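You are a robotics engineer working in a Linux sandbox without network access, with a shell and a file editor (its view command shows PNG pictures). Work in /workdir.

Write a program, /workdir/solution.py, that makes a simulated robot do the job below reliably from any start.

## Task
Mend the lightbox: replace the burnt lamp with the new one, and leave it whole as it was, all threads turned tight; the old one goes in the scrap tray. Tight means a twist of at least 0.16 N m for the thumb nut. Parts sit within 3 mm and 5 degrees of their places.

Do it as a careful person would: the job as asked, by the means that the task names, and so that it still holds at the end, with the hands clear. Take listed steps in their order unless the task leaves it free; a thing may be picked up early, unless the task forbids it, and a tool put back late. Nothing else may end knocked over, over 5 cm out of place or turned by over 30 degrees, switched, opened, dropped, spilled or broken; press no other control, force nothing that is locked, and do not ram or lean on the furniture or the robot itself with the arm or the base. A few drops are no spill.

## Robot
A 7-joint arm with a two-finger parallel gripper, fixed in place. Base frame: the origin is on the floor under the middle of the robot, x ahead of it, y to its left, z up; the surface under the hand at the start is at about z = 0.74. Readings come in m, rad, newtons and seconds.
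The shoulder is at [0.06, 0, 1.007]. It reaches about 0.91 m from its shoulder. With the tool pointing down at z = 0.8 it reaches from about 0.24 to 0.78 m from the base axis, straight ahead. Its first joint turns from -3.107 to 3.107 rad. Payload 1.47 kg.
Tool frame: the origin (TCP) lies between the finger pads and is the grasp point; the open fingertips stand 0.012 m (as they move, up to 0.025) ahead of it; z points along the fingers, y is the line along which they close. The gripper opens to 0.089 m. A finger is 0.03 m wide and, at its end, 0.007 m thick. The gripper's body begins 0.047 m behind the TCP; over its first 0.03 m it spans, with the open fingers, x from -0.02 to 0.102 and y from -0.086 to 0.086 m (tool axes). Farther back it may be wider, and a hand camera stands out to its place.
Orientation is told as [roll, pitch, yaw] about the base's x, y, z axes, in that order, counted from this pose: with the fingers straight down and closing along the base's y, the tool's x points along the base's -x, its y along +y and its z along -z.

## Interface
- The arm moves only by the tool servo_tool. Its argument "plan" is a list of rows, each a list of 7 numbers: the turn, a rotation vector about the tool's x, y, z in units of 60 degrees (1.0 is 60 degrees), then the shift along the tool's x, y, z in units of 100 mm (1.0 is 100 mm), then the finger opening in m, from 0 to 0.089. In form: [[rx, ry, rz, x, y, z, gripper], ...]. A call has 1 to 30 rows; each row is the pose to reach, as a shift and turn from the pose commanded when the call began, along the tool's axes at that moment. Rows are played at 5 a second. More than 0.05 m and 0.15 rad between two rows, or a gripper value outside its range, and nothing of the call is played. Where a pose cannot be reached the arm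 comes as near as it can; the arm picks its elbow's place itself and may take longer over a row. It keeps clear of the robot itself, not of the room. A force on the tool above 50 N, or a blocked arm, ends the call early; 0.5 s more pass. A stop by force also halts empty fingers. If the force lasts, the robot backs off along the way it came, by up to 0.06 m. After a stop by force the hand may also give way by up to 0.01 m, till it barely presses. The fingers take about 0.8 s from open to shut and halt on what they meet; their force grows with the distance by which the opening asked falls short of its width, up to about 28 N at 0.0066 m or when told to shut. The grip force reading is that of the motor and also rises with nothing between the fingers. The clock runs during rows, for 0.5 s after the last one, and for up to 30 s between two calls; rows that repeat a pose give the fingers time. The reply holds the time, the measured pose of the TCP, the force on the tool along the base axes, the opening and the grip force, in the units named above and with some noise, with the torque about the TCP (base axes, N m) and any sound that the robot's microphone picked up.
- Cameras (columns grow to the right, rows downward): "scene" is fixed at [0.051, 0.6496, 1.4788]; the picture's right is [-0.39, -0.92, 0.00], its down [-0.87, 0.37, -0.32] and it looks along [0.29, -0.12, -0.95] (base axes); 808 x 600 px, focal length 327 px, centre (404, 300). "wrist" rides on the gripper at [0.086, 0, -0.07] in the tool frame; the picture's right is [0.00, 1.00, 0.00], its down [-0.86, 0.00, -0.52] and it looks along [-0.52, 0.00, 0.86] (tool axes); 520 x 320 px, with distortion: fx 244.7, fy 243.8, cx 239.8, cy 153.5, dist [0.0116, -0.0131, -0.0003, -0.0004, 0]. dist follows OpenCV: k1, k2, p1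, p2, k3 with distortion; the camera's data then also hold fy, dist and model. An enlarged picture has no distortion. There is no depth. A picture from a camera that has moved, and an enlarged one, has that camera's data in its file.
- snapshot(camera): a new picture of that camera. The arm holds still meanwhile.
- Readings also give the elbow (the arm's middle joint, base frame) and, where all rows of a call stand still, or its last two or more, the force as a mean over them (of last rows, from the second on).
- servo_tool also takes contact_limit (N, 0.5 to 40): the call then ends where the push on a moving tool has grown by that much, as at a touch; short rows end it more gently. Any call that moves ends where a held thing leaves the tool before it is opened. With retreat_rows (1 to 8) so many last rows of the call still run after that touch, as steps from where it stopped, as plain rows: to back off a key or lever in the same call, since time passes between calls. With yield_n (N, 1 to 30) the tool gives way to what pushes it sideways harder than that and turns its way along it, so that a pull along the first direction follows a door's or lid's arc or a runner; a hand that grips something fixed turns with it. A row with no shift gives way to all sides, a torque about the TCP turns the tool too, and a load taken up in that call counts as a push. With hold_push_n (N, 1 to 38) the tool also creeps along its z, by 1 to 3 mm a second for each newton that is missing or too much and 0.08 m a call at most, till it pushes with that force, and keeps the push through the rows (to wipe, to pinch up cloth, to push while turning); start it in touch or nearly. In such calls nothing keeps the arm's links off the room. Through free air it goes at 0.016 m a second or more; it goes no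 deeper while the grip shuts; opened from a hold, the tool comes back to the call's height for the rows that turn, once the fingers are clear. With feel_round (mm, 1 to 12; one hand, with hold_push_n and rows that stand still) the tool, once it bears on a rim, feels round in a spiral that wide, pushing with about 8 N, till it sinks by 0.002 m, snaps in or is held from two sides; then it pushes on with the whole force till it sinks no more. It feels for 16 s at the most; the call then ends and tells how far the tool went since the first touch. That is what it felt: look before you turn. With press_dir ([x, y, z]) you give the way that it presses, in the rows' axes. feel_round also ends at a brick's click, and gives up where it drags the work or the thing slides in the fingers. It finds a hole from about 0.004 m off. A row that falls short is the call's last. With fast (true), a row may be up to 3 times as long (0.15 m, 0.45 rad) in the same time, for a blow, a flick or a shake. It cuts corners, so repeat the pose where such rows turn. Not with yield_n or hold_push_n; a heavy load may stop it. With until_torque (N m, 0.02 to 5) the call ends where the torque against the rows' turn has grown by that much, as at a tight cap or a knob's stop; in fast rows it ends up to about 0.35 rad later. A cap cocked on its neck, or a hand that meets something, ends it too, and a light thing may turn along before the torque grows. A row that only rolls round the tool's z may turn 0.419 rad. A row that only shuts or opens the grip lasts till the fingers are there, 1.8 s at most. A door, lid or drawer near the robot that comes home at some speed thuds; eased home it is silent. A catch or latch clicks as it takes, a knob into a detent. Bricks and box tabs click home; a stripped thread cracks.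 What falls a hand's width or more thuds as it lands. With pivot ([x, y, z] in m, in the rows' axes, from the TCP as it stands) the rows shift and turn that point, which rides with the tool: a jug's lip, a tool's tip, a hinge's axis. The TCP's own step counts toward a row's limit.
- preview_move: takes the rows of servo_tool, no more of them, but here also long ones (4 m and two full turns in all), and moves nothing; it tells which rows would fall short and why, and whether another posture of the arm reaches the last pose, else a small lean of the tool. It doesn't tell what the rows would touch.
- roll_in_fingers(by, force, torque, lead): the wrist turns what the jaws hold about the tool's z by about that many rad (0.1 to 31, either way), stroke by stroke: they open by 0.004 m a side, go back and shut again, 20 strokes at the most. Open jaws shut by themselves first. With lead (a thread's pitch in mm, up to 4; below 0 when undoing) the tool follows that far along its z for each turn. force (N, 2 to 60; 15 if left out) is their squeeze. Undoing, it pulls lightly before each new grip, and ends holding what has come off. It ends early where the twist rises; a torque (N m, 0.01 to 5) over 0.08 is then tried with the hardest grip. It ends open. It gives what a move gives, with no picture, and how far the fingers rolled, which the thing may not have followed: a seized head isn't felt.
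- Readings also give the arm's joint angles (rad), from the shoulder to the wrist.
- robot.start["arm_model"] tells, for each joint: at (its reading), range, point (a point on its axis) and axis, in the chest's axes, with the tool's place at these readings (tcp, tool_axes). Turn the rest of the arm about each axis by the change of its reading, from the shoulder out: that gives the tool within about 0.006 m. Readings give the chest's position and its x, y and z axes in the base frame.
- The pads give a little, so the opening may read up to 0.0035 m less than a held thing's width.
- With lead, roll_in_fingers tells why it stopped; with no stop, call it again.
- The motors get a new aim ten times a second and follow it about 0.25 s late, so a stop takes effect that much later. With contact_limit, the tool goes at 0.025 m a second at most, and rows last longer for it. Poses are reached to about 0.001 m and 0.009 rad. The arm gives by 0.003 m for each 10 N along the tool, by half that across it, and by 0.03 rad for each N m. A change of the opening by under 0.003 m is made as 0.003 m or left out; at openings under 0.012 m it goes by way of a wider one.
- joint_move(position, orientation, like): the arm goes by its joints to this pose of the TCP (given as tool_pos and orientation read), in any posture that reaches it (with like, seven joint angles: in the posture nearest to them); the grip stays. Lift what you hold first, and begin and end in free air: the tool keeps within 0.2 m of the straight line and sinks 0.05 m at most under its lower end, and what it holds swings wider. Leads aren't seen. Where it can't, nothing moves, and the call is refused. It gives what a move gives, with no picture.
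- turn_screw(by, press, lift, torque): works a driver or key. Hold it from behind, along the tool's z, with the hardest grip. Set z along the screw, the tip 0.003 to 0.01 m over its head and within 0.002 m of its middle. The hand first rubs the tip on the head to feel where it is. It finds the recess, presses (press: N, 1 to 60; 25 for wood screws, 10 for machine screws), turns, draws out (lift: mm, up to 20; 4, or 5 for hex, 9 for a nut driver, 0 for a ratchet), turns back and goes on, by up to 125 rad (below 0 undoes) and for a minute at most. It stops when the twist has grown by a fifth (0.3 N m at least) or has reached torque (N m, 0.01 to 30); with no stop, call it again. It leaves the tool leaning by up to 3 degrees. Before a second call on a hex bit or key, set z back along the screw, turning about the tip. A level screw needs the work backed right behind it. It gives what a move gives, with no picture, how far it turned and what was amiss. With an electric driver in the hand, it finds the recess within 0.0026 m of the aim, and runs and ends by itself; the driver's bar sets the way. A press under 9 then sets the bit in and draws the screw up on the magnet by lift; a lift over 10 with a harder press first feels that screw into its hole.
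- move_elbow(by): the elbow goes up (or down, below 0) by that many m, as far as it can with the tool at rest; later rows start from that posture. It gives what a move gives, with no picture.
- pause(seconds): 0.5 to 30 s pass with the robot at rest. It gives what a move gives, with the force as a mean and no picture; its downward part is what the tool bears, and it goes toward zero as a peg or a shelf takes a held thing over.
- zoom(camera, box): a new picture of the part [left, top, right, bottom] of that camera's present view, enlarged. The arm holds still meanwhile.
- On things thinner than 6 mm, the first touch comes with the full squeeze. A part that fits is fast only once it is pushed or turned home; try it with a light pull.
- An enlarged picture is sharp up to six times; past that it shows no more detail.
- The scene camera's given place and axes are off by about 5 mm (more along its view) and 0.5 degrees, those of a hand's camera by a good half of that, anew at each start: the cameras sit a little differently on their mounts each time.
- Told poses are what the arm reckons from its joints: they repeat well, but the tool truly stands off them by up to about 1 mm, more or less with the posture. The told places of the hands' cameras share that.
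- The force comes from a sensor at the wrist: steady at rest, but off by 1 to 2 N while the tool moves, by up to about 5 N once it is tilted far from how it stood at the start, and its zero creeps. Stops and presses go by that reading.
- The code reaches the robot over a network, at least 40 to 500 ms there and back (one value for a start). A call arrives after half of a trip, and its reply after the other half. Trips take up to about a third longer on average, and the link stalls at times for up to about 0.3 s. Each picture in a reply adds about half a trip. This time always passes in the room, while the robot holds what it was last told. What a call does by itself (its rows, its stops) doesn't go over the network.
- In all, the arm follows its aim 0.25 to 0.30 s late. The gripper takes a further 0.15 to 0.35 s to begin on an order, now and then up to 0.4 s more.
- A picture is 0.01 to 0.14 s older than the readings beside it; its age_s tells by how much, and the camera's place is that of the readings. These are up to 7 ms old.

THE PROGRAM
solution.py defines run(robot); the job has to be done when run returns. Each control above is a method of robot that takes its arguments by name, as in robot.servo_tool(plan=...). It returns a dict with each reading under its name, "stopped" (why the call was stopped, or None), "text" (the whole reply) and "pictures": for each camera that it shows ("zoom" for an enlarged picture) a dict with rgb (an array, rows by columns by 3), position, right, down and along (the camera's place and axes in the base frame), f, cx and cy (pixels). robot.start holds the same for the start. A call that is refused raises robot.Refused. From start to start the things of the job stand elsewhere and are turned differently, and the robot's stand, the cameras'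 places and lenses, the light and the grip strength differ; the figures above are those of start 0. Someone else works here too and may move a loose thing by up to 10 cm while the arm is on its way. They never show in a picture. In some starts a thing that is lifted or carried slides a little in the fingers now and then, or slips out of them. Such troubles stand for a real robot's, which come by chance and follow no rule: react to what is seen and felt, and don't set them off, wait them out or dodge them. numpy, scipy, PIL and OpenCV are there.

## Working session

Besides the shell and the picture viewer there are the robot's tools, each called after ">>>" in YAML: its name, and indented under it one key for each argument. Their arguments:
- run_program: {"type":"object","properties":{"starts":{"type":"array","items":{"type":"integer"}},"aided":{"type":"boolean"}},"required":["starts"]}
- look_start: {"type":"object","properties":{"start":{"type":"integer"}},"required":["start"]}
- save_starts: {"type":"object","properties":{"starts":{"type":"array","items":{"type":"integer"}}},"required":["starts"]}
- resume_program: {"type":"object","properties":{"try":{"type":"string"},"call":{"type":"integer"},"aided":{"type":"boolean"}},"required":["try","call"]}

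Start 0 reads:
t: 0.0
tool_pos: [0.2922, 0.4275, 0.9967]
orientation: [0.0, 0.0, 0.0]
ft_force: [0.0, 0.0, 0.0]
moment: [0.0, 0.0, 0.0]
finger_gap: 0.0887
finger_force: 0.0
joint angles: [1.075, 0.038, -0.003, 1.911, 0.0, 1.194, -2.068]
elbow: [0.09, 0.0561, 1.298]
chest position: [-0.0002, -0.0, 1.007]
chest axes: [[1.0, -0.0002, 0.0], [0.0002, 1.0, 0.0], [0.0, 0.0, 1.0]]
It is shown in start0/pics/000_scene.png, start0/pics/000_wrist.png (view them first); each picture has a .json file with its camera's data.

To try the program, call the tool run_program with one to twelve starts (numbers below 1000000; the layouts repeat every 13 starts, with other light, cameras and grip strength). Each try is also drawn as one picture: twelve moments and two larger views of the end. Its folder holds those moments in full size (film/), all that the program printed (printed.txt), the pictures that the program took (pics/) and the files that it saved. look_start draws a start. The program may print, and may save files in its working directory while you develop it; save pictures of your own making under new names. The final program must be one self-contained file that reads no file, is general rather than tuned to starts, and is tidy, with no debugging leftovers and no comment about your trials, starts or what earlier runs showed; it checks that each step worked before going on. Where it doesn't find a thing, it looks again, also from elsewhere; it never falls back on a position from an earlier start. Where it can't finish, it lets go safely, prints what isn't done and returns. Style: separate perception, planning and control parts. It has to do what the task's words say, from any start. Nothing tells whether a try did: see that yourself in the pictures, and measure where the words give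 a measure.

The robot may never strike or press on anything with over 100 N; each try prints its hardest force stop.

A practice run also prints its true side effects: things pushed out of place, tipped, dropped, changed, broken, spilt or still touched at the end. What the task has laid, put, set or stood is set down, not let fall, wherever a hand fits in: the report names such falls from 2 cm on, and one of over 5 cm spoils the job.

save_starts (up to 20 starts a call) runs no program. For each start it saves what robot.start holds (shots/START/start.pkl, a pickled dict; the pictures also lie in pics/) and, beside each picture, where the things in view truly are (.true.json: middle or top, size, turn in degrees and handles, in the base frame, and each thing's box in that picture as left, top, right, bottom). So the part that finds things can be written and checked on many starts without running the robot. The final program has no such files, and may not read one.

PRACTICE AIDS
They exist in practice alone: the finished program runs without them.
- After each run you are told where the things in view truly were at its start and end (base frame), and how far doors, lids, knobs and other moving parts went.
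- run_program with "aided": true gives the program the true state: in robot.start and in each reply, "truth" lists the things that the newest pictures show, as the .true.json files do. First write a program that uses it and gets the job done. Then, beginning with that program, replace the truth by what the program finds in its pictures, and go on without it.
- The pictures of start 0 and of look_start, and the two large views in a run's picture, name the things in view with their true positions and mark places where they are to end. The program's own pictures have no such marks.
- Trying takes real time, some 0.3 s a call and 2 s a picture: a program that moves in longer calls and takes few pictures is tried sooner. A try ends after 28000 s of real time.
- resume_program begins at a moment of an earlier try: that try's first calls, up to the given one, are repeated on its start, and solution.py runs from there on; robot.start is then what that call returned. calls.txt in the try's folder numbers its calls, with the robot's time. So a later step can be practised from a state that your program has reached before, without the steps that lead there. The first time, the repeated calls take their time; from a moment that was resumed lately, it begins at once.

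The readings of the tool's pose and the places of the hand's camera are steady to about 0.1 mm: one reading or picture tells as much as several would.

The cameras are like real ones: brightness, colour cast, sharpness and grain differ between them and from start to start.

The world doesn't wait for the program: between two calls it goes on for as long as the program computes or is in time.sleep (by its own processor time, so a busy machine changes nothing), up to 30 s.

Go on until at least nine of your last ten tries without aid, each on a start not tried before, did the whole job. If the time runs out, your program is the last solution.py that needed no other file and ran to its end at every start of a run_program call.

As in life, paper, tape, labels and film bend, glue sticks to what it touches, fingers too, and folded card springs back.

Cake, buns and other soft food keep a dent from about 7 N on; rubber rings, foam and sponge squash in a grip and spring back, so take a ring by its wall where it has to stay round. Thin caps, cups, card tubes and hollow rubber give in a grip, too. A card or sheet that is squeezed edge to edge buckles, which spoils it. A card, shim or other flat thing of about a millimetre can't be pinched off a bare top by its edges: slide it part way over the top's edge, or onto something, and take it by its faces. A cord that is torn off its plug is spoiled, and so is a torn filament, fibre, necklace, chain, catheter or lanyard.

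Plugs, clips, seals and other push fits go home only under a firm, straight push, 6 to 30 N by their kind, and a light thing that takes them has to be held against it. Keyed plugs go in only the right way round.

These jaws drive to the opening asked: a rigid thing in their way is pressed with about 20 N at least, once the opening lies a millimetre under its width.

```bash
cd /workdir; ls -laR . | head -50; cat start0/pics/*.json; nproc; free -g; python3 -V
```

```text
.:
total 16
drwxr-xr-x  4 agent agent 4096 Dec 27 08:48 .
drwxr-xr-x 22 root  root  4096 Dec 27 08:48 ..
drwxr-xr-x  2 agent agent 4096 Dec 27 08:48 pics
drwxr-xr-x  3 agent agent 4096 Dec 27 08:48 start0

./pics:
total 8
drwxr-xr-x 2 agent agent 4096 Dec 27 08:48 .
drwxr-xr-x 4 agent agent 4096 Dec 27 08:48 ..

./start0:
total 12
drwxr-xr-x 3 agent agent 4096 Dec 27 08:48 .
drwxr-xr-x 4 agent agent 4096 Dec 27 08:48 ..
drwxr-xr-x 2 agent agent 4096 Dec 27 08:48 pics

./start0/pics:
total 904
drwxr-xr-x 2 agent agent   4096 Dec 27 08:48 .
drwxr-xr-x 3 agent agent   4096 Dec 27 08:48 ..
-rw-r--r-- 1 agent agent    198 Jan  1  1970 000_scene.json
-rw-r--r-- 1 agent agent 654248 Jan  1  1970 000_scene.png
-rw-r--r-- 1 agent agent    274 Jan  1  1970 000_wrist.json
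-rw-r--r-- 1 agent agent 252216 Jan  1  1970 000_wrist.png
{"position": [0.051, 0.6496, 1.4788], "right": [-0.3907, -0.9205, 0.0], "down": [-0.8731, 0.3706, -0.3166], "along": [0.2915, -0.1237, -0.9485], "f": 327.1, "cx": 404.0, "cy": 300.0, "age_s": 0.031}{"position": [0.2058, 0.428, 1.0664], "right": [-0.0005, 1.0, 0.0008], "down": [0.8561, 0.0001, 0.5168], "along": [0.5168, 0.0009, -0.8561], "f": 244.7, "cx": 239.8, "cy": 153.5, "fy": 243.8, "dist": [0.0116, -0.0131, -0.0003, -0.0004, 0], "model": "radial", "age_s": 0.028}2
               total        used        free      shared  buff/cache   available
Mem:               3           0           3           0           0           3
Swap:              0           0           0
Python 3.13.15
```

View /workdir/start0/pics/000_scene.png

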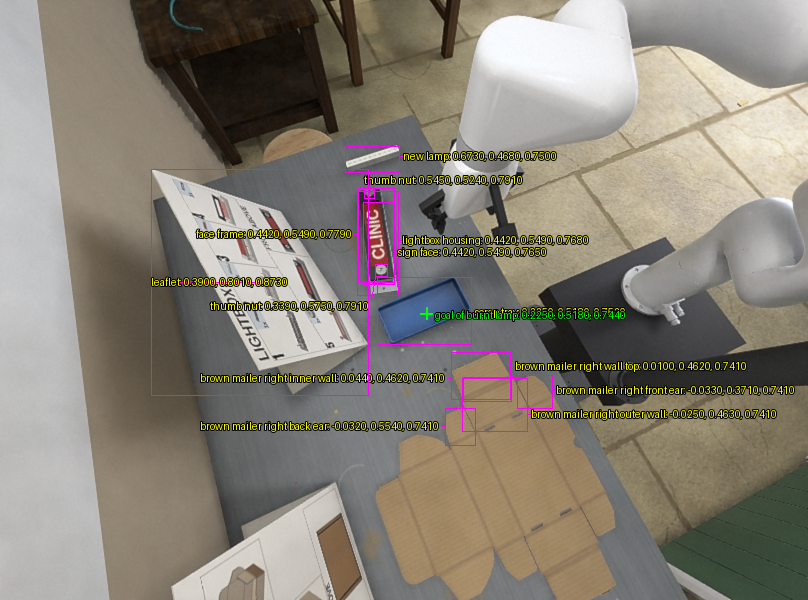

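View /workdir/start0/pics/000_wrist.png

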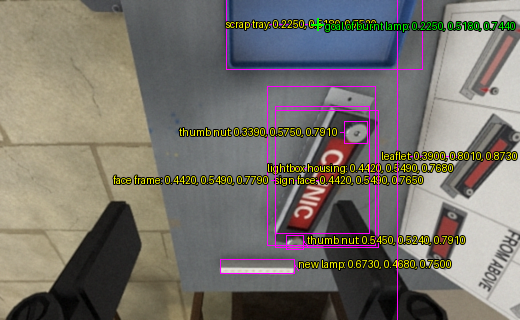

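>>> save_starts:
  starts: [0,1,2,3,4,5,6,7,8,9,10,11,12]

```text
shots/0: start.pkl, pics/000_scene.true.json, pics/000_wrist.true.json
shots/1: start.pkl, pics/000_scene.true.json, pics/000_wrist.true.json
shots/2: start.pkl, pics/000_scene.true.json, pics/000_wrist.true.json
shots/3: start.pkl, pics/000_scene.true.json, pics/000_wrist.true.json
shots/4: start.pkl, pics/000_scene.true.json, pics/000_wrist.true.json
shots/5: start.pkl, pics/000_scene.true.json, pics/000_wrist.true.json
shots/6: start.pkl, pics/000_scene.true.json, pics/000_wrist.true.json
shots/7: start.pkl, pics/000_scene.true.json, pics/000_wrist.true.json
shots/8: start.pkl, pics/000_scene.true.json, pics/000_wrist.true.json
shots/9: start.pkl, pics/000_scene.true.json, pics/000_wrist.true.json
shots/10: start.pkl, pics/000_scene.true.json, pics/000_wrist.true.json
shots/11: start.pkl, pics/000_scene.true.json, pics/000_wrist.true.json
shots/12: start.pkl, pics/000_scene.true.json, pics/000_wrist.true.json
```

```bash
cd /workdir; ls -R shots/0; cat shots/0/pics/000_scene.true.json; echo; cat shots/0/pics/000_wrist.true.json; python3 -c "
import pickle
d=pickle.load(open('shots/0/start.pkl','rb'))
for k,v in d.items():
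    if k=='pictures':
        for c,p in v.items():
            print(c,{a:(b if a!='rgb' else b.shape) for a,b in p.items()})
    else: print(k,v)
"; pip list 2>/dev/null
```

```text
shots/0:
pics
start.pkl

shots/0/pics:
000_scene.json
000_scene.png
000_scene.true.json
000_wrist.json
000_wrist.png
000_wrist.true.json
{"time_s": 0.0, "things": [{"name": "lightbox housing", "centre": [0.442, 0.549, 0.768], "size": [0.284, 0.064, 0.056], "yaw": -14.0, "tilt": 0, "foot_top_z": [0.74, 0.796], "box": [357, 191, 398, 295]}, {"name": "new lamp", "centre": [0.673, 0.468, 0.75], "size": [0.15, 0.018, 0.02], "yaw": -91.0, "tilt": 0, "foot_top_z": [0.74, 0.76], "box": [345, 146, 399, 172]}, {"name": "sign face", "centre": [0.442, 0.549, 0.765], "size": [0.24, 0.052, 0.018], "yaw": -14.0, "tilt": 0, "foot_top_z": [0.756, 0.774], "box": [363, 202, 394, 284]}, {"name": "face frame", "centre": [0.442, 0.549, 0.779], "size": [0.244, 0.056, 0.01], "yaw": -14.0, "tilt": 0, "foot_top_z": [0.774, 0.784], "box": [358, 188, 394, 282]}, {"name": "thumb nut", "centre": [0.339, 0.575, 0.791], "size": [0.026, 0.026, 0.014], "yaw": -14.0, "tilt": 0, "foot_top_z": [0.784, 0.798], "box": [375, 264, 387, 276]}, {"name": "thumb nut", "centre": [0.545, 0.524, 0.791], "size": [0.026, 0.026, 0.014], "yaw": -14.0, "tilt": 0, "foot_top_z": [0.784, 0.798], "box": [364, 187, 374, 198]}, {"name": "scrap tray", "top": [0.225, 0.518, 0.744], "size": [0.082, 0.192], "yaw": 0.0}, {"name": "scrap tray", "centre": [0.225, 0.518, 0.752], "size": [0.09, 0.2, 0.025], "yaw": 0.0, "tilt": 0, "foot_top_z": [0.74, 0.765], "box": [377, 277, 471, 344]}, {"name": "brown mailer right inner wall", "centre": [0.044, 0.462, 0.741], "handles": [[0.067, 0.462, 0.741]], "moves": "turns", "axis": [0.0, -1.0, 0.0], "pivot": [0.013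, 0.462, 0.741], "now": 0.0, "shut_open": [90.0, 0.0], "box": [451, 352, 510, 399]}, {"name": "brown mailer right wall top", "centre": [0.01, 0.462, 0.741], "moves": "turns", "axis": [0.0, -1.0, 0.0], "pivot": [0.006, 0.462, 0.741], "now": 0.0, "shut_open": [90.0, 0.0], "box": [463, 377, 511, 401]}, {"name": "brown mailer right outer wall", "centre": [-0.025, 0.463, 0.741], "moves": "turns", "axis": [0.0, -1.0, 0.0], "pivot": [-0.057, 0.463, 0.741], "now": 0.0, "shut_open": [90.0, 0.0], "box": [462, 378, 527, 431]}, {"name": "leaflet", "centre": [0.39, 0.801, 0.873], "size": [0.42, 0.193, 0.265], "yaw": 11.0, "tilt": 0, "foot_top_z": [0.74, 1.005], "box": [151, 169, 368, 395]}, {"name": "brown mailer right front ear", "centre": [-0.033, 0.371, 0.741], "handles": [[-0.011, 0.375, 0.741]], "moves": "turns", "axis": [0.0, -1.0, 0.0], "pivot": [-0.06, 0.369, 0.741], "now": -0.0, "shut_open": [90.0, 0.0], "box": [517, 375, 552, 408]}, {"name": "brown mailer right back ear", "centre": [-0.032, 0.554, 0.741], "handles": [[-0.01, 0.55, 0.741]], "moves": "turns", "axis": [0.0, -1.0, 0.0], "pivot": [-0.06, 0.556, 0.741], "now": 0.0, "shut_open": [90.0, 0.0], "box": [445, 408, 475, 445]}]}
{"time_s": 0.0, "things": [{"name": "lightbox housing", "centre": [0.442, 0.549, 0.768], "size": [0.284, 0.064, 0.056], "yaw": -14.0, "tilt": 0, "foot_top_z": [0.74, 0.796], "box": [267, 86, 375, 245]}, {"name": "new lamp", "centre": [0.673, 0.468, 0.75], "size": [0.15, 0.018, 0.02], "yaw": -91.0, "tilt": 0, "foot_top_z": [0.74, 0.76], "box": [220, 259, 294, 273]}, {"name": "sign face", "centre": [0.442, 0.549, 0.765], "size": [0.24, 0.052, 0.018], "yaw": -14.0, "tilt": 0, "foot_top_z": [0.756, 0.774], "box": [275, 106, 369, 233]}, {"name": "face frame", "centre": [0.442, 0.549, 0.779], "size": [0.244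, 0.056, 0.01], "yaw": -14.0, "tilt": 0, "foot_top_z": [0.774, 0.784], "box": [275, 110, 378, 247]}, {"name": "thumb nut", "centre": [0.339, 0.575, 0.791], "size": [0.026, 0.026, 0.014], "yaw": -14.0, "tilt": 0, "foot_top_z": [0.784, 0.798], "box": [344, 121, 367, 143]}, {"name": "thumb nut", "centre": [0.545, 0.524, 0.791], "size": [0.026, 0.026, 0.014], "yaw": -14.0, "tilt": 0, "foot_top_z": [0.784, 0.798], "box": [286, 235, 303, 249]}, {"name": "scrap tray", "top": [0.225, 0.518, 0.744], "size": [0.082, 0.192], "yaw": 0.0}, {"name": "scrap tray", "centre": [0.225, 0.518, 0.752], "size": [0.09, 0.2, 0.025], "yaw": 0.0, "tilt": 0, "foot_top_z": [0.74, 0.765], "box": [226, -23, 422, 69]}, {"name": "brown mailer right inner wall", "centre": [0.044, 0.462, 0.741], "handles": [[0.067, 0.462, 0.741]], "moves": "turns", "axis": [0.0, -1.0, 0.0], "pivot": [0.013, 0.462, 0.741], "now": 0.0, "shut_open": [90.0, 0.0]}, {"name": "brown mailer right wall top", "centre": [0.01, 0.462, 0.741], "moves": "turns", "axis": [0.0, -1.0, 0.0], "pivot": [0.006, 0.462, 0.741], "now": 0.0, "shut_open": [90.0, 0.0]}, {"name": "brown mailer right outer wall", "centre": [-0.025, 0.463, 0.741], "moves": "turns", "axis": [0.0, -1.0, 0.0], "pivot": [-0.057, 0.463, 0.741], "now": 0.0, "shut_open": [90.0, 0.0]}, {"name": "leaflet", "centre": [0.39, 0.801, 0.873], "size": [0.42, 0.193, 0.265], "yaw": 11.0, "tilt": 0, "foot_top_z": [0.74, 1.005], "box": [397, -14, 523, 332]}, {"name": "brown mailer right front ear", "centre": [-0.033, 0.371, 0.741], "handles": [[-0.011, 0.375, 0.741]], "moves": "turns", "axis": [0.0, -1.0, 0.0], "pivot": [-0.06, 0.369, 0.741], "now": -0.0, "shut_open": [90.0, 0.0]}, {"name": "brown mailer right back ear", "centre": [-0.032, 0.554, 0.741], "handles": [[-0.01, 0.55, 0.741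]], "moves": "turns", "axis": [0.0, -1.0, 0.0], "pivot": [-0.06, 0.556, 0.741], "now": 0.0, "shut_open": [90.0, 0.0]}]}stopped None
text t: 0.0
tool_pos: [0.2922, 0.4275, 0.9967]
orientation: [0.0, 0.0, 0.0]
ft_force: [0.0, 0.0, 0.0]
moment: [0.0, 0.0, 0.0]
finger_gap: 0.0887
finger_force: 0.0
joint angles: [1.075, 0.038, -0.003, 1.911, 0.0, 1.194, -2.068]
elbow: [0.09, 0.0561, 1.298]
chest position: [-0.0002, -0.0, 1.007]
chest axes: [[1.0, -0.0002, 0.0], [0.0002, 1.0, 0.0], [0.0, 0.0, 1.0]]
t 0.0
tool_pos [0.2922, 0.4275, 0.9967]
orientation [0.0, 0.0, 0.0]
ft_force [0.0, 0.0, 0.0]
moment [0.0, 0.0, 0.0]
finger_gap 0.0887
finger_force 0.0
joint angles [1.075, 0.038, -0.003, 1.911, 0.0, 1.194, -2.068]
elbow [0.09, 0.0561, 1.298]
chest position [-0.0002, -0.0, 1.007]
chest axes [[1.0, -0.0002, 0.0], [0.0002, 1.0, 0.0], [0.0, 0.0, 1.0]]
scene {'position': array([0.051 , 0.6496, 1.4788]), 'right': array([-0.3907, -0.9205,  0.    ]), 'down': array([-0.8731,  0.3706, -0.3166]), 'along': array([ 0.2915, -0.1237, -0.9485]), 'f': 327.1, 'cx': 404.0, 'cy': 300.0, 'age_s': 0.031, 'rgb': (600, 808, 3)}
wrist {'position': array([0.2058, 0.428 , 1.0664]), 'right': array([-5.e-04,  1.e+00,  8.e-04]), 'down': array([8.561e-01, 1.000e-04, 5.168e-01]), 'along': array([ 0.5168,  0.0009, -0.8561]), 'f': 244.7, 'cx': 239.8, 'cy': 153.5, 'fy': 243.8, 'dist': array([ 0.0116, -0.0131, -0.0003, -0.0004,  0.    ]), 'model': 'radial', 'age_s': 0.028, 'rgb': (320, 520, 3)}
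arm_model {'at': [1.076, 0.03787, -0.00262, 1.91079, 0.00017, 1.19293, -2.06839], 'range': [[-3.05433, 3.05433], [-2.02458, 2.05949], [-3.05433, 3.05433], [-0.05236, 3.15905], [-3.05433, 3.05433], [-1.65806, 3.10669], [-3.05433, 3.05433]], 'point': [[0.06, 0.0, 0.0], [0.06, 0.0, 0.0], [0.0653, 0.0098, 0.2928], [0.0903, 0.0559, 0.2908], [0.2559, 0.3607, 0.2365], [0.2559, 0.3607, 0.2365], [0.2922, 0.4275, 0.1395]], 'axis': [[0.0, 0.0, 1.0], [-0.88, 0.4749, 0.0], [0.018, 0.0333, 0.9993], [-0.8788, 0.4773, -0.0001], [0.4436, 0.8168, -0.3689], [-0.8787, 0.4773, 0.0], [0.0, 0.0, -1.0]], 'slides': [False, False, False, False, False, False, False], 'tcp': [0.2921, 0.4275, -0.0103], 'tool_axes': [[-1.0, 0.0, 0.0], [0.0, 1.0, 0.0], [0.0, 0.0, -1.0]]}
```

```bash
cd /workdir; python3 -c "
import json,pickle
for s in range(13):
    d=pickle.load(open(f'shots/{s}/start.pkl','rb'))
    print('== start',s,d['tool_pos'],d['orientation'],d['joint angles'],d['chest position'], d['pictures']['scene']['position'],d['pictures']['scene']['f'])
    seen=set()
    for c in ['scene','wrist']:
        for t in json.load(open(f'shots/{s}/pics/000_{c}.true.json'))['things']:
            k=(t['name'],tuple(t.get('centre',t.get('top'))))
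            if k in seen or 'top' in t: continue
            seen.add(k)
            print('   ',c[0],t['name'],t.get('centre'),t.get('size'),t.get('yaw'),t.get('foot_top_z'))
"; python3 -c "import cv2,scipy,numpy;print(cv2.__version__,scipy.__version__,numpy.__version__)"; python3 -c "import matplotlib; print(matplotlib.__version__)"
python3 -c "
from PIL import Image
W=Image.new('RGB',(808*2,600*2))
for k in range(4):
  W=Image.new('RGB',(808*2,600*2))
  for i in range(4):
    s=k*4+i
    if s>12: break
    W.paste(Image.open(f'shots/{s}/pics/000_scene.png'),((i%2)*808,(i//2)*600))
  W.save(f'/tmp/m{k}.png')
W=Image.new('RGB',(520*3,320*5))
for s in range(13):
    W.paste(Image.open(f'shots/{s}/pics/000_wrist.png'),((s%3)*520,(s//3)*320))
W.save('/tmp/w.png')
"
```

```text
== start 0 [0.2922, 0.4275, 0.9967] [0.0, 0.0, 0.0] [1.075, 0.038, -0.003, 1.911, 0.0, 1.194, -2.068] [-0.0002, -0.0, 1.007] [0.051  0.6496 1.4788] 327.1
    s lightbox housing [0.442, 0.549, 0.768] [0.284, 0.064, 0.056] -14.0 [0.74, 0.796]
    s new lamp [0.673, 0.468, 0.75] [0.15, 0.018, 0.02] -91.0 [0.74, 0.76]
    s sign face [0.442, 0.549, 0.765] [0.24, 0.052, 0.018] -14.0 [0.756, 0.774]
    s face frame [0.442, 0.549, 0.779] [0.244, 0.056, 0.01] -14.0 [0.774, 0.784]
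    s thumb nut [0.339, 0.575, 0.791] [0.026, 0.026, 0.014] -14.0 [0.784, 0.798]
    s thumb nut [0.545, 0.524, 0.791] [0.026, 0.026, 0.014] -14.0 [0.784, 0.798]
    s scrap tray [0.225, 0.518, 0.752] [0.09, 0.2, 0.025] 0.0 [0.74, 0.765]
    s brown mailer right inner wall [0.044, 0.462, 0.741] None None None
    s brown mailer right wall top [0.01, 0.462, 0.741] None None None
    s brown mailer right outer wall [-0.025, 0.463, 0.741] None None None
    s leaflet [0.39, 0.801, 0.873] [0.42, 0.193, 0.265] 11.0 [0.74, 1.005]
    s brown mailer right front ear [-0.033, 0.371, 0.741] None None None
    s brown mailer right back ear [-0.032, 0.554, 0.741] None None None
== start 1 [0.4034, -0.2268, 1.065] [0.0, 0.0, 0.0] [-0.723, -0.23, 0.12, 2.0, 0.03, 1.37, 2.532] [-0.0001, 0.0001, 1.007] [ 0.0532 -0.4986  1.3213] 316.6
    s lightbox housing [0.631, 0.099, 0.768] [0.284, 0.064, 0.056] -20.0 [0.74, 0.796]
    s new lamp [0.845, 0.035, 0.75] [0.15, 0.018, 0.02] -155.0 [0.74, 0.76]
    s sign face [0.631, 0.099, 0.765] [0.24, 0.052, 0.018] -20.0 [0.756, 0.774]
    s face frame [0.631, 0.099, 0.779] [0.244, 0.056, 0.01] -20.0 [0.774, 0.784]
    s thumb nut [0.532, 0.136, 0.791] [0.026, 0.026, 0.014] -20.0 [0.784, 0.798]
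    s thumb nut [0.731, 0.063, 0.791] [0.026, 0.026, 0.014] -20.0 [0.784, 0.798]
== start 2 [0.4561, -0.0786, 1.045] [0.002, 0.0, 0.0] [-1.672, -0.777, 1.058, 2.033, 0.658, 1.562, 2.365] [-0.0001, 0.0001, 1.007] [0.2205 0.6471 1.3202] 400.6
    s lightbox housing [0.712, 0.123, 0.768] [0.284, 0.064, 0.056] -5.0 [0.74, 0.796]
    s new lamp [0.64, -0.059, 0.75] [0.15, 0.018, 0.02] 149.0 [0.74, 0.76]
    s sign face [0.712, 0.123, 0.765] [0.24, 0.052, 0.018] -5.0 [0.756, 0.774]
    s face frame [0.712, 0.123, 0.779] [0.244, 0.056, 0.01] -5.0 [0.774, 0.784]
    s thumb nut [0.606, 0.132, 0.791] [0.026, 0.026, 0.014] -5.0 [0.784, 0.798]
    s thumb nut [0.817, 0.114, 0.791] [0.026, 0.026, 0.014] -5.0 [0.784, 0.798]
    s scrap tray [0.49, 0.243, 0.752] [0.09, 0.2, 0.025] -45.0 [0.74, 0.765]
== start 3 [0.4453, 0.1257, 1.0218] [-0.002, 0.0, 0.002] [1.632, -0.609, -1.049, 2.107, -0.529, 1.396, -2.368] [0.0, -0.0001, 1.0069] [0.4013 0.4984 1.3193] 390.5
    s lightbox housing [0.643, 0.233, 0.768] [0.284, 0.064, 0.056] -81.0 [0.74, 0.796]
    s new lamp [0.722, 0.03, 0.75] [0.15, 0.018, 0.02] -154.0 [0.74, 0.76]
    s sign face [0.643, 0.233, 0.765] [0.24, 0.052, 0.018] -81.0 [0.756, 0.774]
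    s face frame [0.643, 0.233, 0.779] [0.244, 0.056, 0.01] -81.0 [0.774, 0.784]
    s thumb nut [0.626, 0.337, 0.791] [0.026, 0.026, 0.014] -81.0 [0.784, 0.798]
    s thumb nut [0.66, 0.128, 0.791] [0.026, 0.026, 0.014] -81.0 [0.784, 0.798]
    s scrap tray [0.384, 0.349, 0.752] [0.09, 0.2, 0.025] -45.0 [0.74, 0.765]
== start 4 [0.3961, -0.1848, 1.0463] [0.0, 0.0, 0.0] [-0.611, -0.326, 0.093, 2.142, 0.03, 1.325, 2.611] [0.0, 0.0, 1.0072] [ 0.0517 -0.6478  1.32  ] 330.1
    s lightbox housing [0.709, 0.06, 0.768] [0.284, 0.064, 0.056] 0.0 [0.74, 0.796]
    s new lamp [0.886, -0.097, 0.75] [0.15, 0.018, 0.02] 68.0 [0.74, 0.76]
    s sign face [0.709, 0.06, 0.765] [0.24, 0.052, 0.018] 0.0 [0.756, 0.774]
    s face frame [0.709, 0.06, 0.779] [0.244, 0.056, 0.01] 0.0 [0.774, 0.784]
    s thumb nut [0.603, 0.06, 0.791] [0.026, 0.026, 0.014] 0.0 [0.784, 0.798]
    s thumb nut [0.815, 0.06, 0.791] [0.026, 0.026, 0.014] 0.0 [0.784, 0.798]
== start 5 [0.3433, 0.3795, 1.0017] [0.0, 0.0, 0.0] [0.916, -0.009, 0.012, 1.95, 0.0, 1.201, -2.213] [-0.0001, -0.0001, 1.0072] [ 0.4015 -0.6474  1.4803] 361.9
    s lightbox housing [0.698, 0.063, 0.768] [0.284, 0.064, 0.056] 19.0 [0.74, 0.796]
    s new lamp [0.838, -0.027, 0.75] [0.15, 0.018, 0.02] -120.0 [0.74, 0.76]
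    s sign face [0.698, 0.063, 0.765] [0.24, 0.052, 0.018] 19.0 [0.756, 0.774]
    s face frame [0.698, 0.063, 0.779] [0.244, 0.056, 0.01] 19.0 [0.774, 0.784]
    s thumb nut [0.598, 0.029, 0.791] [0.026, 0.026, 0.014] 19.0 [0.784, 0.798]
    s thumb nut [0.799, 0.097, 0.791] [0.026, 0.026, 0.014] 19.0 [0.784, 0.798]
    s brown mailer right outer wall [0.345, 0.38, 0.741] None None None
    s brown mailer right wall top [0.369, 0.355, 0.741] None None None
    s brown mailer right inner wall [0.394, 0.331, 0.741] None None None
    s brown mailer right front ear [0.274, 0.321, 0.741] None None None
    s brown mailer right back ear [0.404, 0.45, 0.741] None None None
    s brown mailer [0.249, 0.476, 0.741] [0.206, 0.123, 0.003] -45.0 [0.74, 0.743]
    s brown mailer front wall [0.184, 0.41, 0.741] None None None
    s brown mailer back wall [0.315, 0.541, 0.741] None None None
    s brown mailer right lid wing [0.462, 0.525, 0.741] None None None
== start 6 [0.4744, 0.0854, 1.0056] [0.0, 0.0, 0.002] [1.632, -0.613, -1.164, 2.086, -0.571, 1.365, -2.464] [-0.0001, 0.0001, 1.0071] [ 0.2193 -0.4973  1.4799] 359.1
    s lightbox housing [0.553, 0.182, 0.768] [0.284, 0.064, 0.056] -34.0 [0.74, 0.796]
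    s new lamp [0.75, 0.223, 0.75] [0.15, 0.018, 0.02] -81.0 [0.74, 0.76]
    s sign face [0.553, 0.182, 0.765] [0.24, 0.052, 0.018] -34.0 [0.756, 0.774]
    s face frame [0.553, 0.182, 0.779] [0.244, 0.056, 0.01] -34.0 [0.774, 0.784]
    s thumb nut [0.465, 0.241, 0.791] [0.026, 0.026, 0.014] -34.0 [0.784, 0.798]
    s thumb nut [0.641, 0.122, 0.791] [0.026, 0.026, 0.014] -34.0 [0.784, 0.798]
    s scrap tray [0.455, 0.419, 0.752] [0.09, 0.2, 0.025] -45.0 [0.74, 0.765]
== start 7 [0.4631, 0.0061, 1.0235] [0.0, 0.0, 0.0] [1.485, 1.08, -2.08, 2.058, 0.895, 1.731, 2.384] [-0.0002, -0.0001, 1.0069] [ 0.2223 -0.4976  1.3209] 329.5
    s lightbox housing [0.728, -0.108, 0.768] [0.284, 0.064, 0.056] -63.0 [0.74, 0.796]
    s new lamp [0.909, -0.006, 0.75] [0.15, 0.018, 0.02] 22.0 [0.74, 0.76]
    s sign face [0.728, -0.108, 0.765] [0.24, 0.052, 0.018] -63.0 [0.756, 0.774]
    s face frame [0.728, -0.108, 0.779] [0.244, 0.056, 0.01] -63.0 [0.774, 0.784]
    s thumb nut [0.68, -0.013, 0.791] [0.026, 0.026, 0.014] -63.0 [0.784, 0.798]
    s thumb nut [0.777, -0.202, 0.791] [0.026, 0.026, 0.014] -63.0 [0.784, 0.798]
    s scrap tray [0.557, 0.096, 0.752] [0.09, 0.2, 0.025] 123.0 [0.74, 0.765]
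    s brown mailer right inner wall [0.394, 0.261, 0.741] None None None
    s brown mailer right wall top [0.369, 0.285, 0.741] None None None
    s brown mailer right front ear [0.274, 0.25, 0.741] None None None
    s brown mailer right outer wall [0.345, 0.309, 0.741] None None None
== start 8 [0.2677, 0.3465, 1.0338] [0.0, 0.0, 0.0] [1.037, -0.253, -0.005, 2.112, -0.002, 1.283, -2.11] [0.0001, 0.0001, 1.0072] [0.2204 0.499  1.3188] 318.8
    s lightbox housing [0.318, 0.603, 0.768] [0.284, 0.064, 0.056] 17.0 [0.74, 0.796]
    s new lamp [0.378, 0.408, 0.75] [0.15, 0.018, 0.02] -14.0 [0.74, 0.76]
    s sign face [0.318, 0.603, 0.765] [0.24, 0.052, 0.018] 17.0 [0.756, 0.774]
    s face frame [0.318, 0.603, 0.779] [0.244, 0.056, 0.01] 17.0 [0.774, 0.784]
    s thumb nut [0.217, 0.571, 0.791] [0.026, 0.026, 0.014] 17.0 [0.784, 0.798]
    s thumb nut [0.419, 0.635, 0.791] [0.026, 0.026, 0.014] 17.0 [0.784, 0.798]
    s scrap tray [0.068, 0.531, 0.752] [0.09, 0.2, 0.025] 169.0 [0.74, 0.765]
== start 9 [0.294, 0.3522, 1.0711] [0.0, 0.0, 0.0] [0.97, -0.19, 0.014, 1.946, 0.002, 1.386, -2.159] [0.0003, 0.0001, 1.0068] [ 0.0524 -0.6478  1.4807] 363.0
    s lightbox housing [0.749, 0.144, 0.768] [0.284, 0.064, 0.056] -46.0 [0.74, 0.796]
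    s new lamp [0.895, -0.066, 0.75] [0.15, 0.018, 0.02] 28.0 [0.74, 0.76]
    s sign face [0.749, 0.144, 0.765] [0.24, 0.052, 0.018] -46.0 [0.756, 0.774]
    s face frame [0.749, 0.144, 0.779] [0.244, 0.056, 0.01] -46.0 [0.774, 0.784]
    s thumb nut [0.676, 0.221, 0.791] [0.026, 0.026, 0.014] -46.0 [0.784, 0.798]
    s thumb nut [0.823, 0.067, 0.791] [0.026, 0.026, 0.014] -46.0 [0.784, 0.798]
    s brown mailer right front ear [0.274, 0.321, 0.741] None None None
    s brown mailer right outer wall [0.345, 0.38, 0.741] None None None
    s brown mailer right wall top [0.369, 0.355, 0.741] None None None
    s brown mailer right inner wall [0.394, 0.331, 0.741] None None None
    s brown mailer front wall [0.184, 0.41, 0.741] None None None
    s brown mailer [0.249, 0.476, 0.741] [0.206, 0.123, 0.003] -45.0 [0.74, 0.743]
    s brown mailer right back ear [0.404, 0.45, 0.741] None None None
    s brown mailer back wall [0.315, 0.541, 0.741] None None None
    s brown mailer right lid wing [0.462, 0.525, 0.741] None None None
== start 10 [0.4354, 0.0132, 1.0125] [-0.002, 0.0, 0.0] [1.407, -0.845, -1.004, 2.203, -0.686, 1.504, -2.487] [0.0001, -0.0001, 1.0072] [ 0.2226 -0.6483  1.3205] 356.1
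    s lightbox housing [0.644, -0.085, 0.768] [0.284, 0.064, 0.056] -29.0 [0.74, 0.796]
    s new lamp [0.718, 0.078, 0.75] [0.15, 0.018, 0.02] 79.0 [0.74, 0.76]
    s sign face [0.644, -0.085, 0.765] [0.24, 0.052, 0.018] -29.0 [0.756, 0.774]
    s face frame [0.644, -0.085, 0.779] [0.244, 0.056, 0.01] -29.0 [0.774, 0.784]
    s thumb nut [0.551, -0.034, 0.791] [0.026, 0.026, 0.014] -29.0 [0.784, 0.798]
    s thumb nut [0.736, -0.136, 0.791] [0.026, 0.026, 0.014] -29.0 [0.784, 0.798]
    s scrap tray [0.607, 0.207, 0.752] [0.09, 0.2, 0.025] 127.0 [0.74, 0.765]
    s brown mailer right inner wall [0.323, 0.331, 0.741] None None None
== start 11 [0.2998, 0.3961, 1.0814] [0.0, 0.0, 0.0] [1.016, -0.054, 0.01, 1.773, 0.0, 1.422, -2.115] [0.0, 0.0002, 1.007] [ 0.0522 -0.6484  1.48  ] 339.2
    s lightbox housing [0.637, 0.187, 0.768] [0.284, 0.064, 0.056] -65.0 [0.74, 0.796]
    s new lamp [0.527, 0.045, 0.75] [0.15, 0.018, 0.02] 33.0 [0.74, 0.76]
    s sign face [0.637, 0.187, 0.765] [0.24, 0.052, 0.018] -65.0 [0.756, 0.774]
    s face frame [0.637, 0.187, 0.779] [0.244, 0.056, 0.01] -65.0 [0.774, 0.784]
    s thumb nut [0.592, 0.282, 0.791] [0.026, 0.026, 0.014] -65.0 [0.784, 0.798]
    s thumb nut [0.682, 0.091, 0.791] [0.026, 0.026, 0.014] -65.0 [0.784, 0.798]
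    s scrap tray [0.384, 0.349, 0.752] [0.09, 0.2, 0.025] -45.0 [0.74, 0.765]
    s brown mailer right inner wall [0.217, 0.437, 0.741] None None None
    s brown mailer right wall top [0.193, 0.462, 0.741] None None None
    s brown mailer right outer wall [0.168, 0.486, 0.741] None None None
    s brown mailer right back ear [0.227, 0.556, 0.741] None None None
    s brown mailer right lid wing [0.285, 0.631, 0.741] None None None
    s brown mailer [0.072, 0.582, 0.741] [0.206, 0.123, 0.003] -45.0 [0.74, 0.743]
== start 12 [0.3227, -0.2382, 1.013] [-0.002, 0.002, 0.0] [-0.771, -0.417, 0.03, 2.313, 0.01, 1.246, 2.395] [-0.0, -0.0, 1.0069] [ 0.4012 -0.6472  1.3203] 412.5
    s lightbox housing [0.632, 0.003, 0.768] [0.284, 0.064, 0.056] -25.0 [0.74, 0.796]
    s new lamp [0.715, 0.206, 0.75] [0.15, 0.018, 0.02] -45.0 [0.74, 0.76]
    s sign face [0.632, 0.003, 0.765] [0.24, 0.052, 0.018] -25.0 [0.756, 0.774]
    s face frame [0.632, 0.003, 0.779] [0.244, 0.056, 0.01] -25.0 [0.774, 0.784]
    s thumb nut [0.535, 0.048, 0.791] [0.026, 0.026, 0.014] -25.0 [0.784, 0.798]
    s thumb nut [0.728, -0.041, 0.791] [0.026, 0.026, 0.014] -25.0 [0.784, 0.798]
4.12.0 1.16.1 2.3.5Traceback (most recent call last):
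  File "<string>", line 1, in <module>
    import matplotlib; print(matplotlib.__version__)
    ^^^^^^^^^^^^^^^^^
ModuleNotFoundError: No module named 'matplotlib'
```

View /tmp/m0.png

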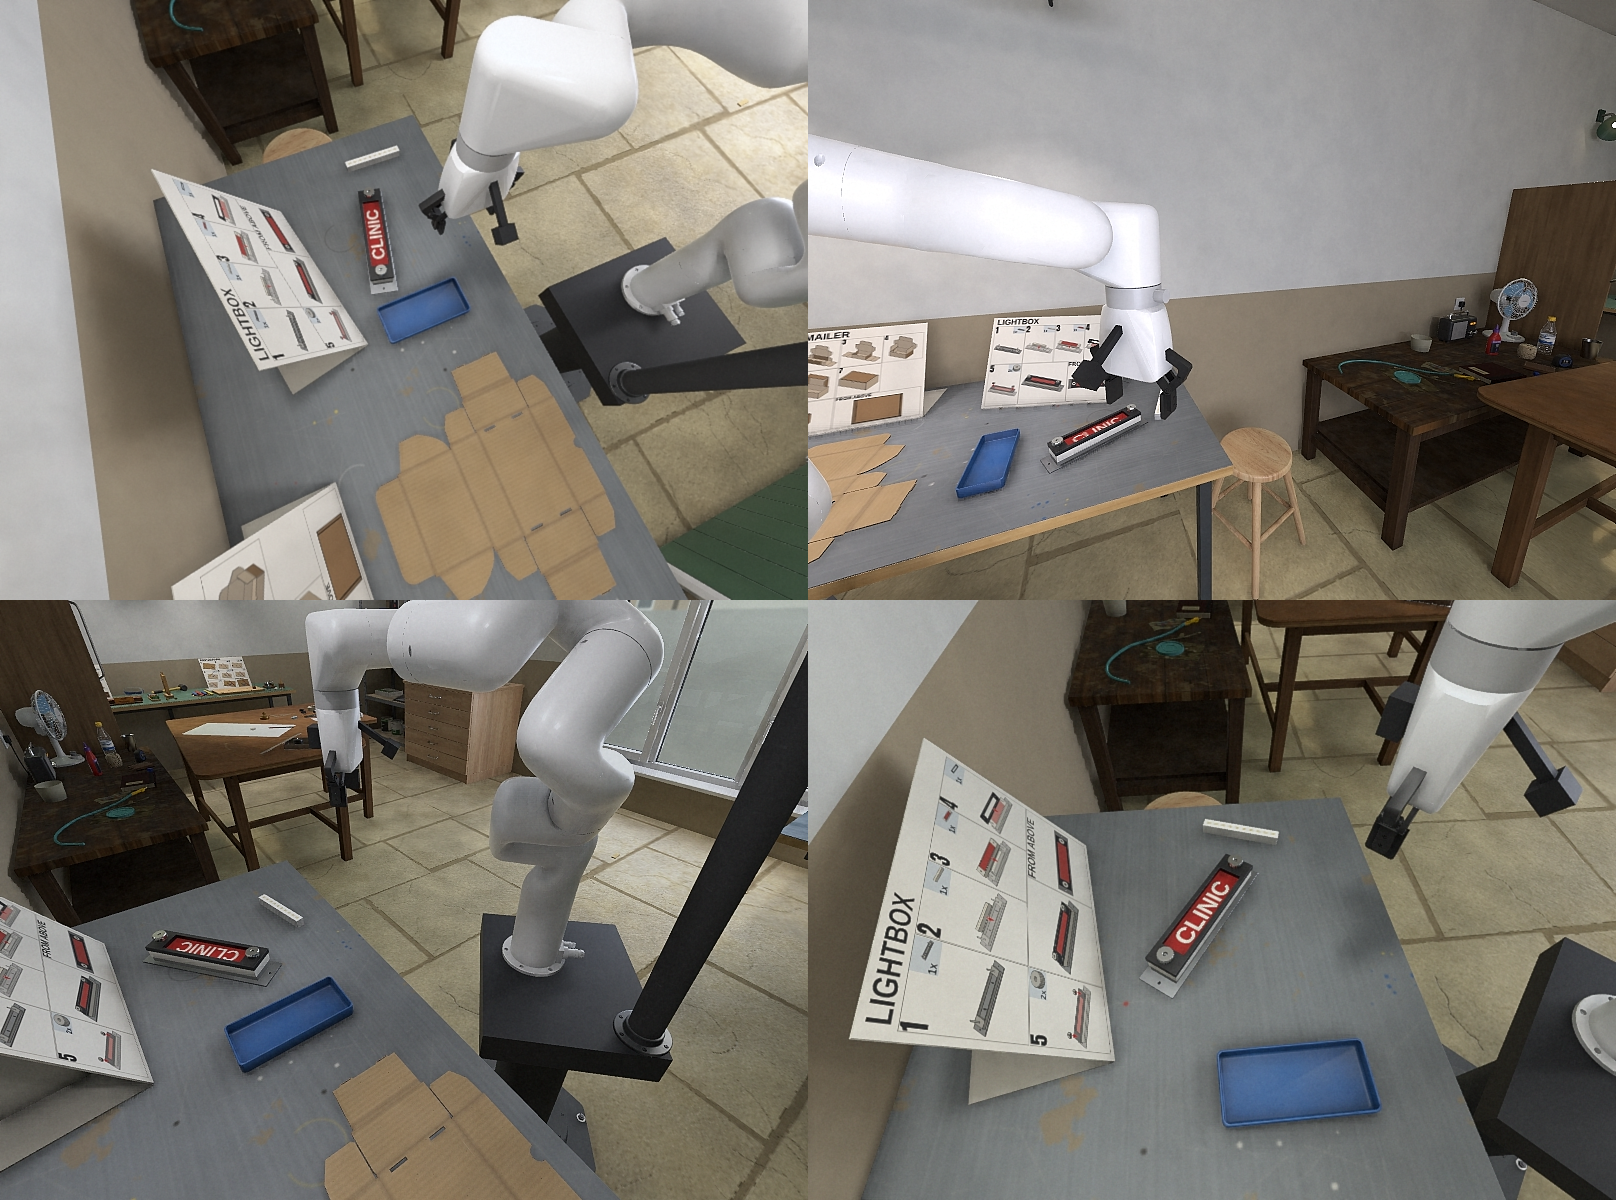

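View /tmp/w.png

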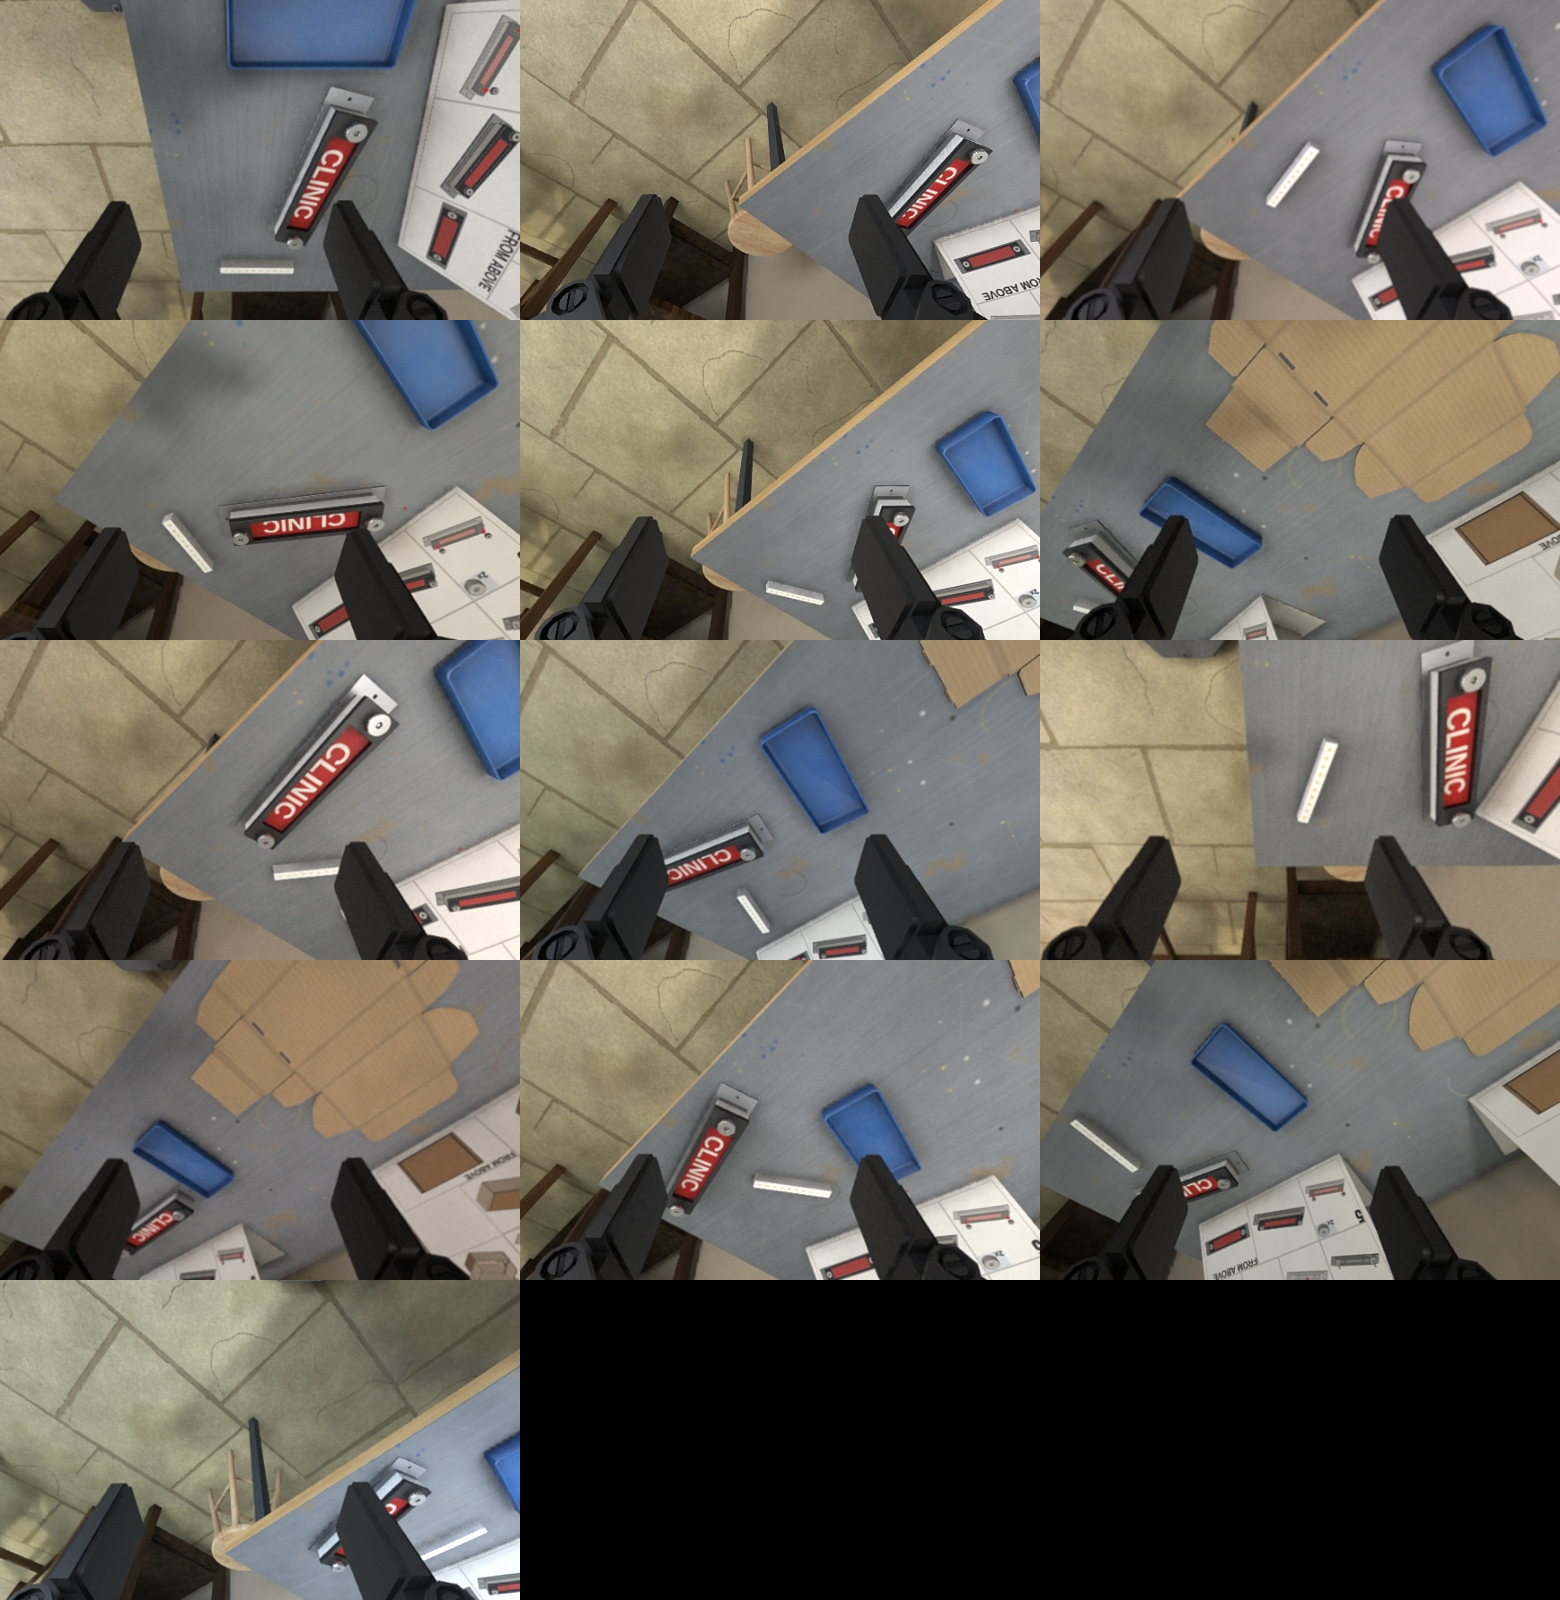

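```bash
cd /workdir; python3 -c "
import pickle,numpy as np
for s in range(13):
    d=pickle.load(open(f'shots/{s}/start.pkl','rb'))
    m=d['arm_model']
    P=np.array(m['point'])
    print(s,P[0],np.linalg.norm(np.diff(P,axis=0),axis=1).round(4),np.linalg.norm(np.array(m['tcp'])-P[-1]).round(4), d['pictures']['wrist']['f'], d['pictures']['wrist']['cx'], d['pictures']['wrist']['cy'],d['pictures']['wrist']['dist'])
"
cat > solution.py <<'E'
import numpy as np, time
from PIL import Image
def run(robot):
    print(robot.start.keys())
    r=robot.zoom(camera='scene',box=[150,160,370,380])
    print({k:(v if k!='rgb' else v.shape) for k,v in r['pictures']['zoom'].items()})
    r=robot.zoom(camera='scene',box=[320,170,440,300])
    r=robot.zoom(camera='wrist',box=[310,80,400,160])
    print({k:(v if k!='rgb' else v.shape) for k,v in r['pictures']['zoom'].items()})
    r=robot.zoom(camera='wrist',box=[210,230,310,290])
    r=robot.servo_tool(plan=[[0,0,0,-0.3,0.3,0.2,0.089],[0,0,0,-0.6,0.6,0.4,0.089],[0,0,0,-0.9,0.9,0.6,0.089]])
    print(r['text']); print(r.keys(), r['pictures'].keys())
    r=robot.snapshot(camera='wrist')
    print(r['text']); print(r.keys(), r['pictures'].keys())
    r=robot.preview_move(plan=[[0,0,0,-5,0,0,0.089]])
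    print(r)
    r=robot.pause(seconds=0.5)
    print(r)
E
```

```text
0 [0.06 0.   0.  ] [0.     0.293  0.0525 0.3511 0.     0.1232] 0.1498 244.7 239.8 153.5 [ 0.0116 -0.0131 -0.0003 -0.0004  0.    ]
1 [0.06 0.   0.  ] [0.     0.293  0.0525 0.3511 0.     0.1233] 0.1498 244.7 239.8 153.5 [ 0.0116 -0.0131 -0.0003 -0.0004  0.    ]
2 [0.06 0.   0.  ] [0.     0.293  0.0525 0.3512 0.     0.1232] 0.1498 244.7 239.8 153.5 [ 0.0116 -0.0131 -0.0003 -0.0004  0.    ]
3 [0.06 0.   0.  ] [0.     0.2931 0.0525 0.3511 0.     0.1232] 0.1498 244.7 239.8 153.5 [ 0.0116 -0.0131 -0.0003 -0.0004  0.    ]
4 [0.06 0.   0.  ] [0.     0.293  0.0524 0.3512 0.     0.1232] 0.1498 244.7 239.8 153.5 [ 0.0116 -0.0131 -0.0003 -0.0004  0.    ]
5 [0.06 0.   0.  ] [0.     0.293  0.0525 0.3512 0.     0.1232] 0.1498 244.7 239.8 153.5 [ 0.0116 -0.0131 -0.0003 -0.0004  0.    ]
6 [0.06 0.   0.  ] [0.     0.293  0.0525 0.3512 0.     0.1232] 0.1498 244.7 239.8 153.5 [ 0.0116 -0.0131 -0.0003 -0.0004  0.    ]
7 [0.06 0.   0.  ] [0.     0.2931 0.0525 0.3511 0.     0.1233] 0.1498 244.7 239.8 153.5 [ 0.0116 -0.0131 -0.0003 -0.0004  0.    ]
8 [0.06 0.   0.  ] [0.     0.293  0.0525 0.3511 0.     0.1233] 0.1498 244.7 239.8 153.5 [ 0.0116 -0.0131 -0.0003 -0.0004  0.    ]
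9 [0.06 0.   0.  ] [0.     0.293  0.0525 0.3512 0.     0.1232] 0.1498 244.7 239.8 153.5 [ 0.0116 -0.0131 -0.0003 -0.0004  0.    ]
10 [0.06 0.   0.  ] [0.     0.293  0.0525 0.3512 0.     0.1232] 0.1498 244.7 239.8 153.5 [ 0.0116 -0.0131 -0.0003 -0.0004  0.    ]
11 [0.06 0.   0.  ] [0.     0.293  0.0524 0.3512 0.     0.1232] 0.1498 244.7 239.8 153.5 [ 0.0116 -0.0131 -0.0003 -0.0004  0.    ]
12 [0.06 0.   0.  ] [0.     0.293  0.0525 0.3512 0.     0.1233] 0.1498 244.7 239.8 153.5 [ 0.0116 -0.0131 -0.0003 -0.0004  0.    ]
```

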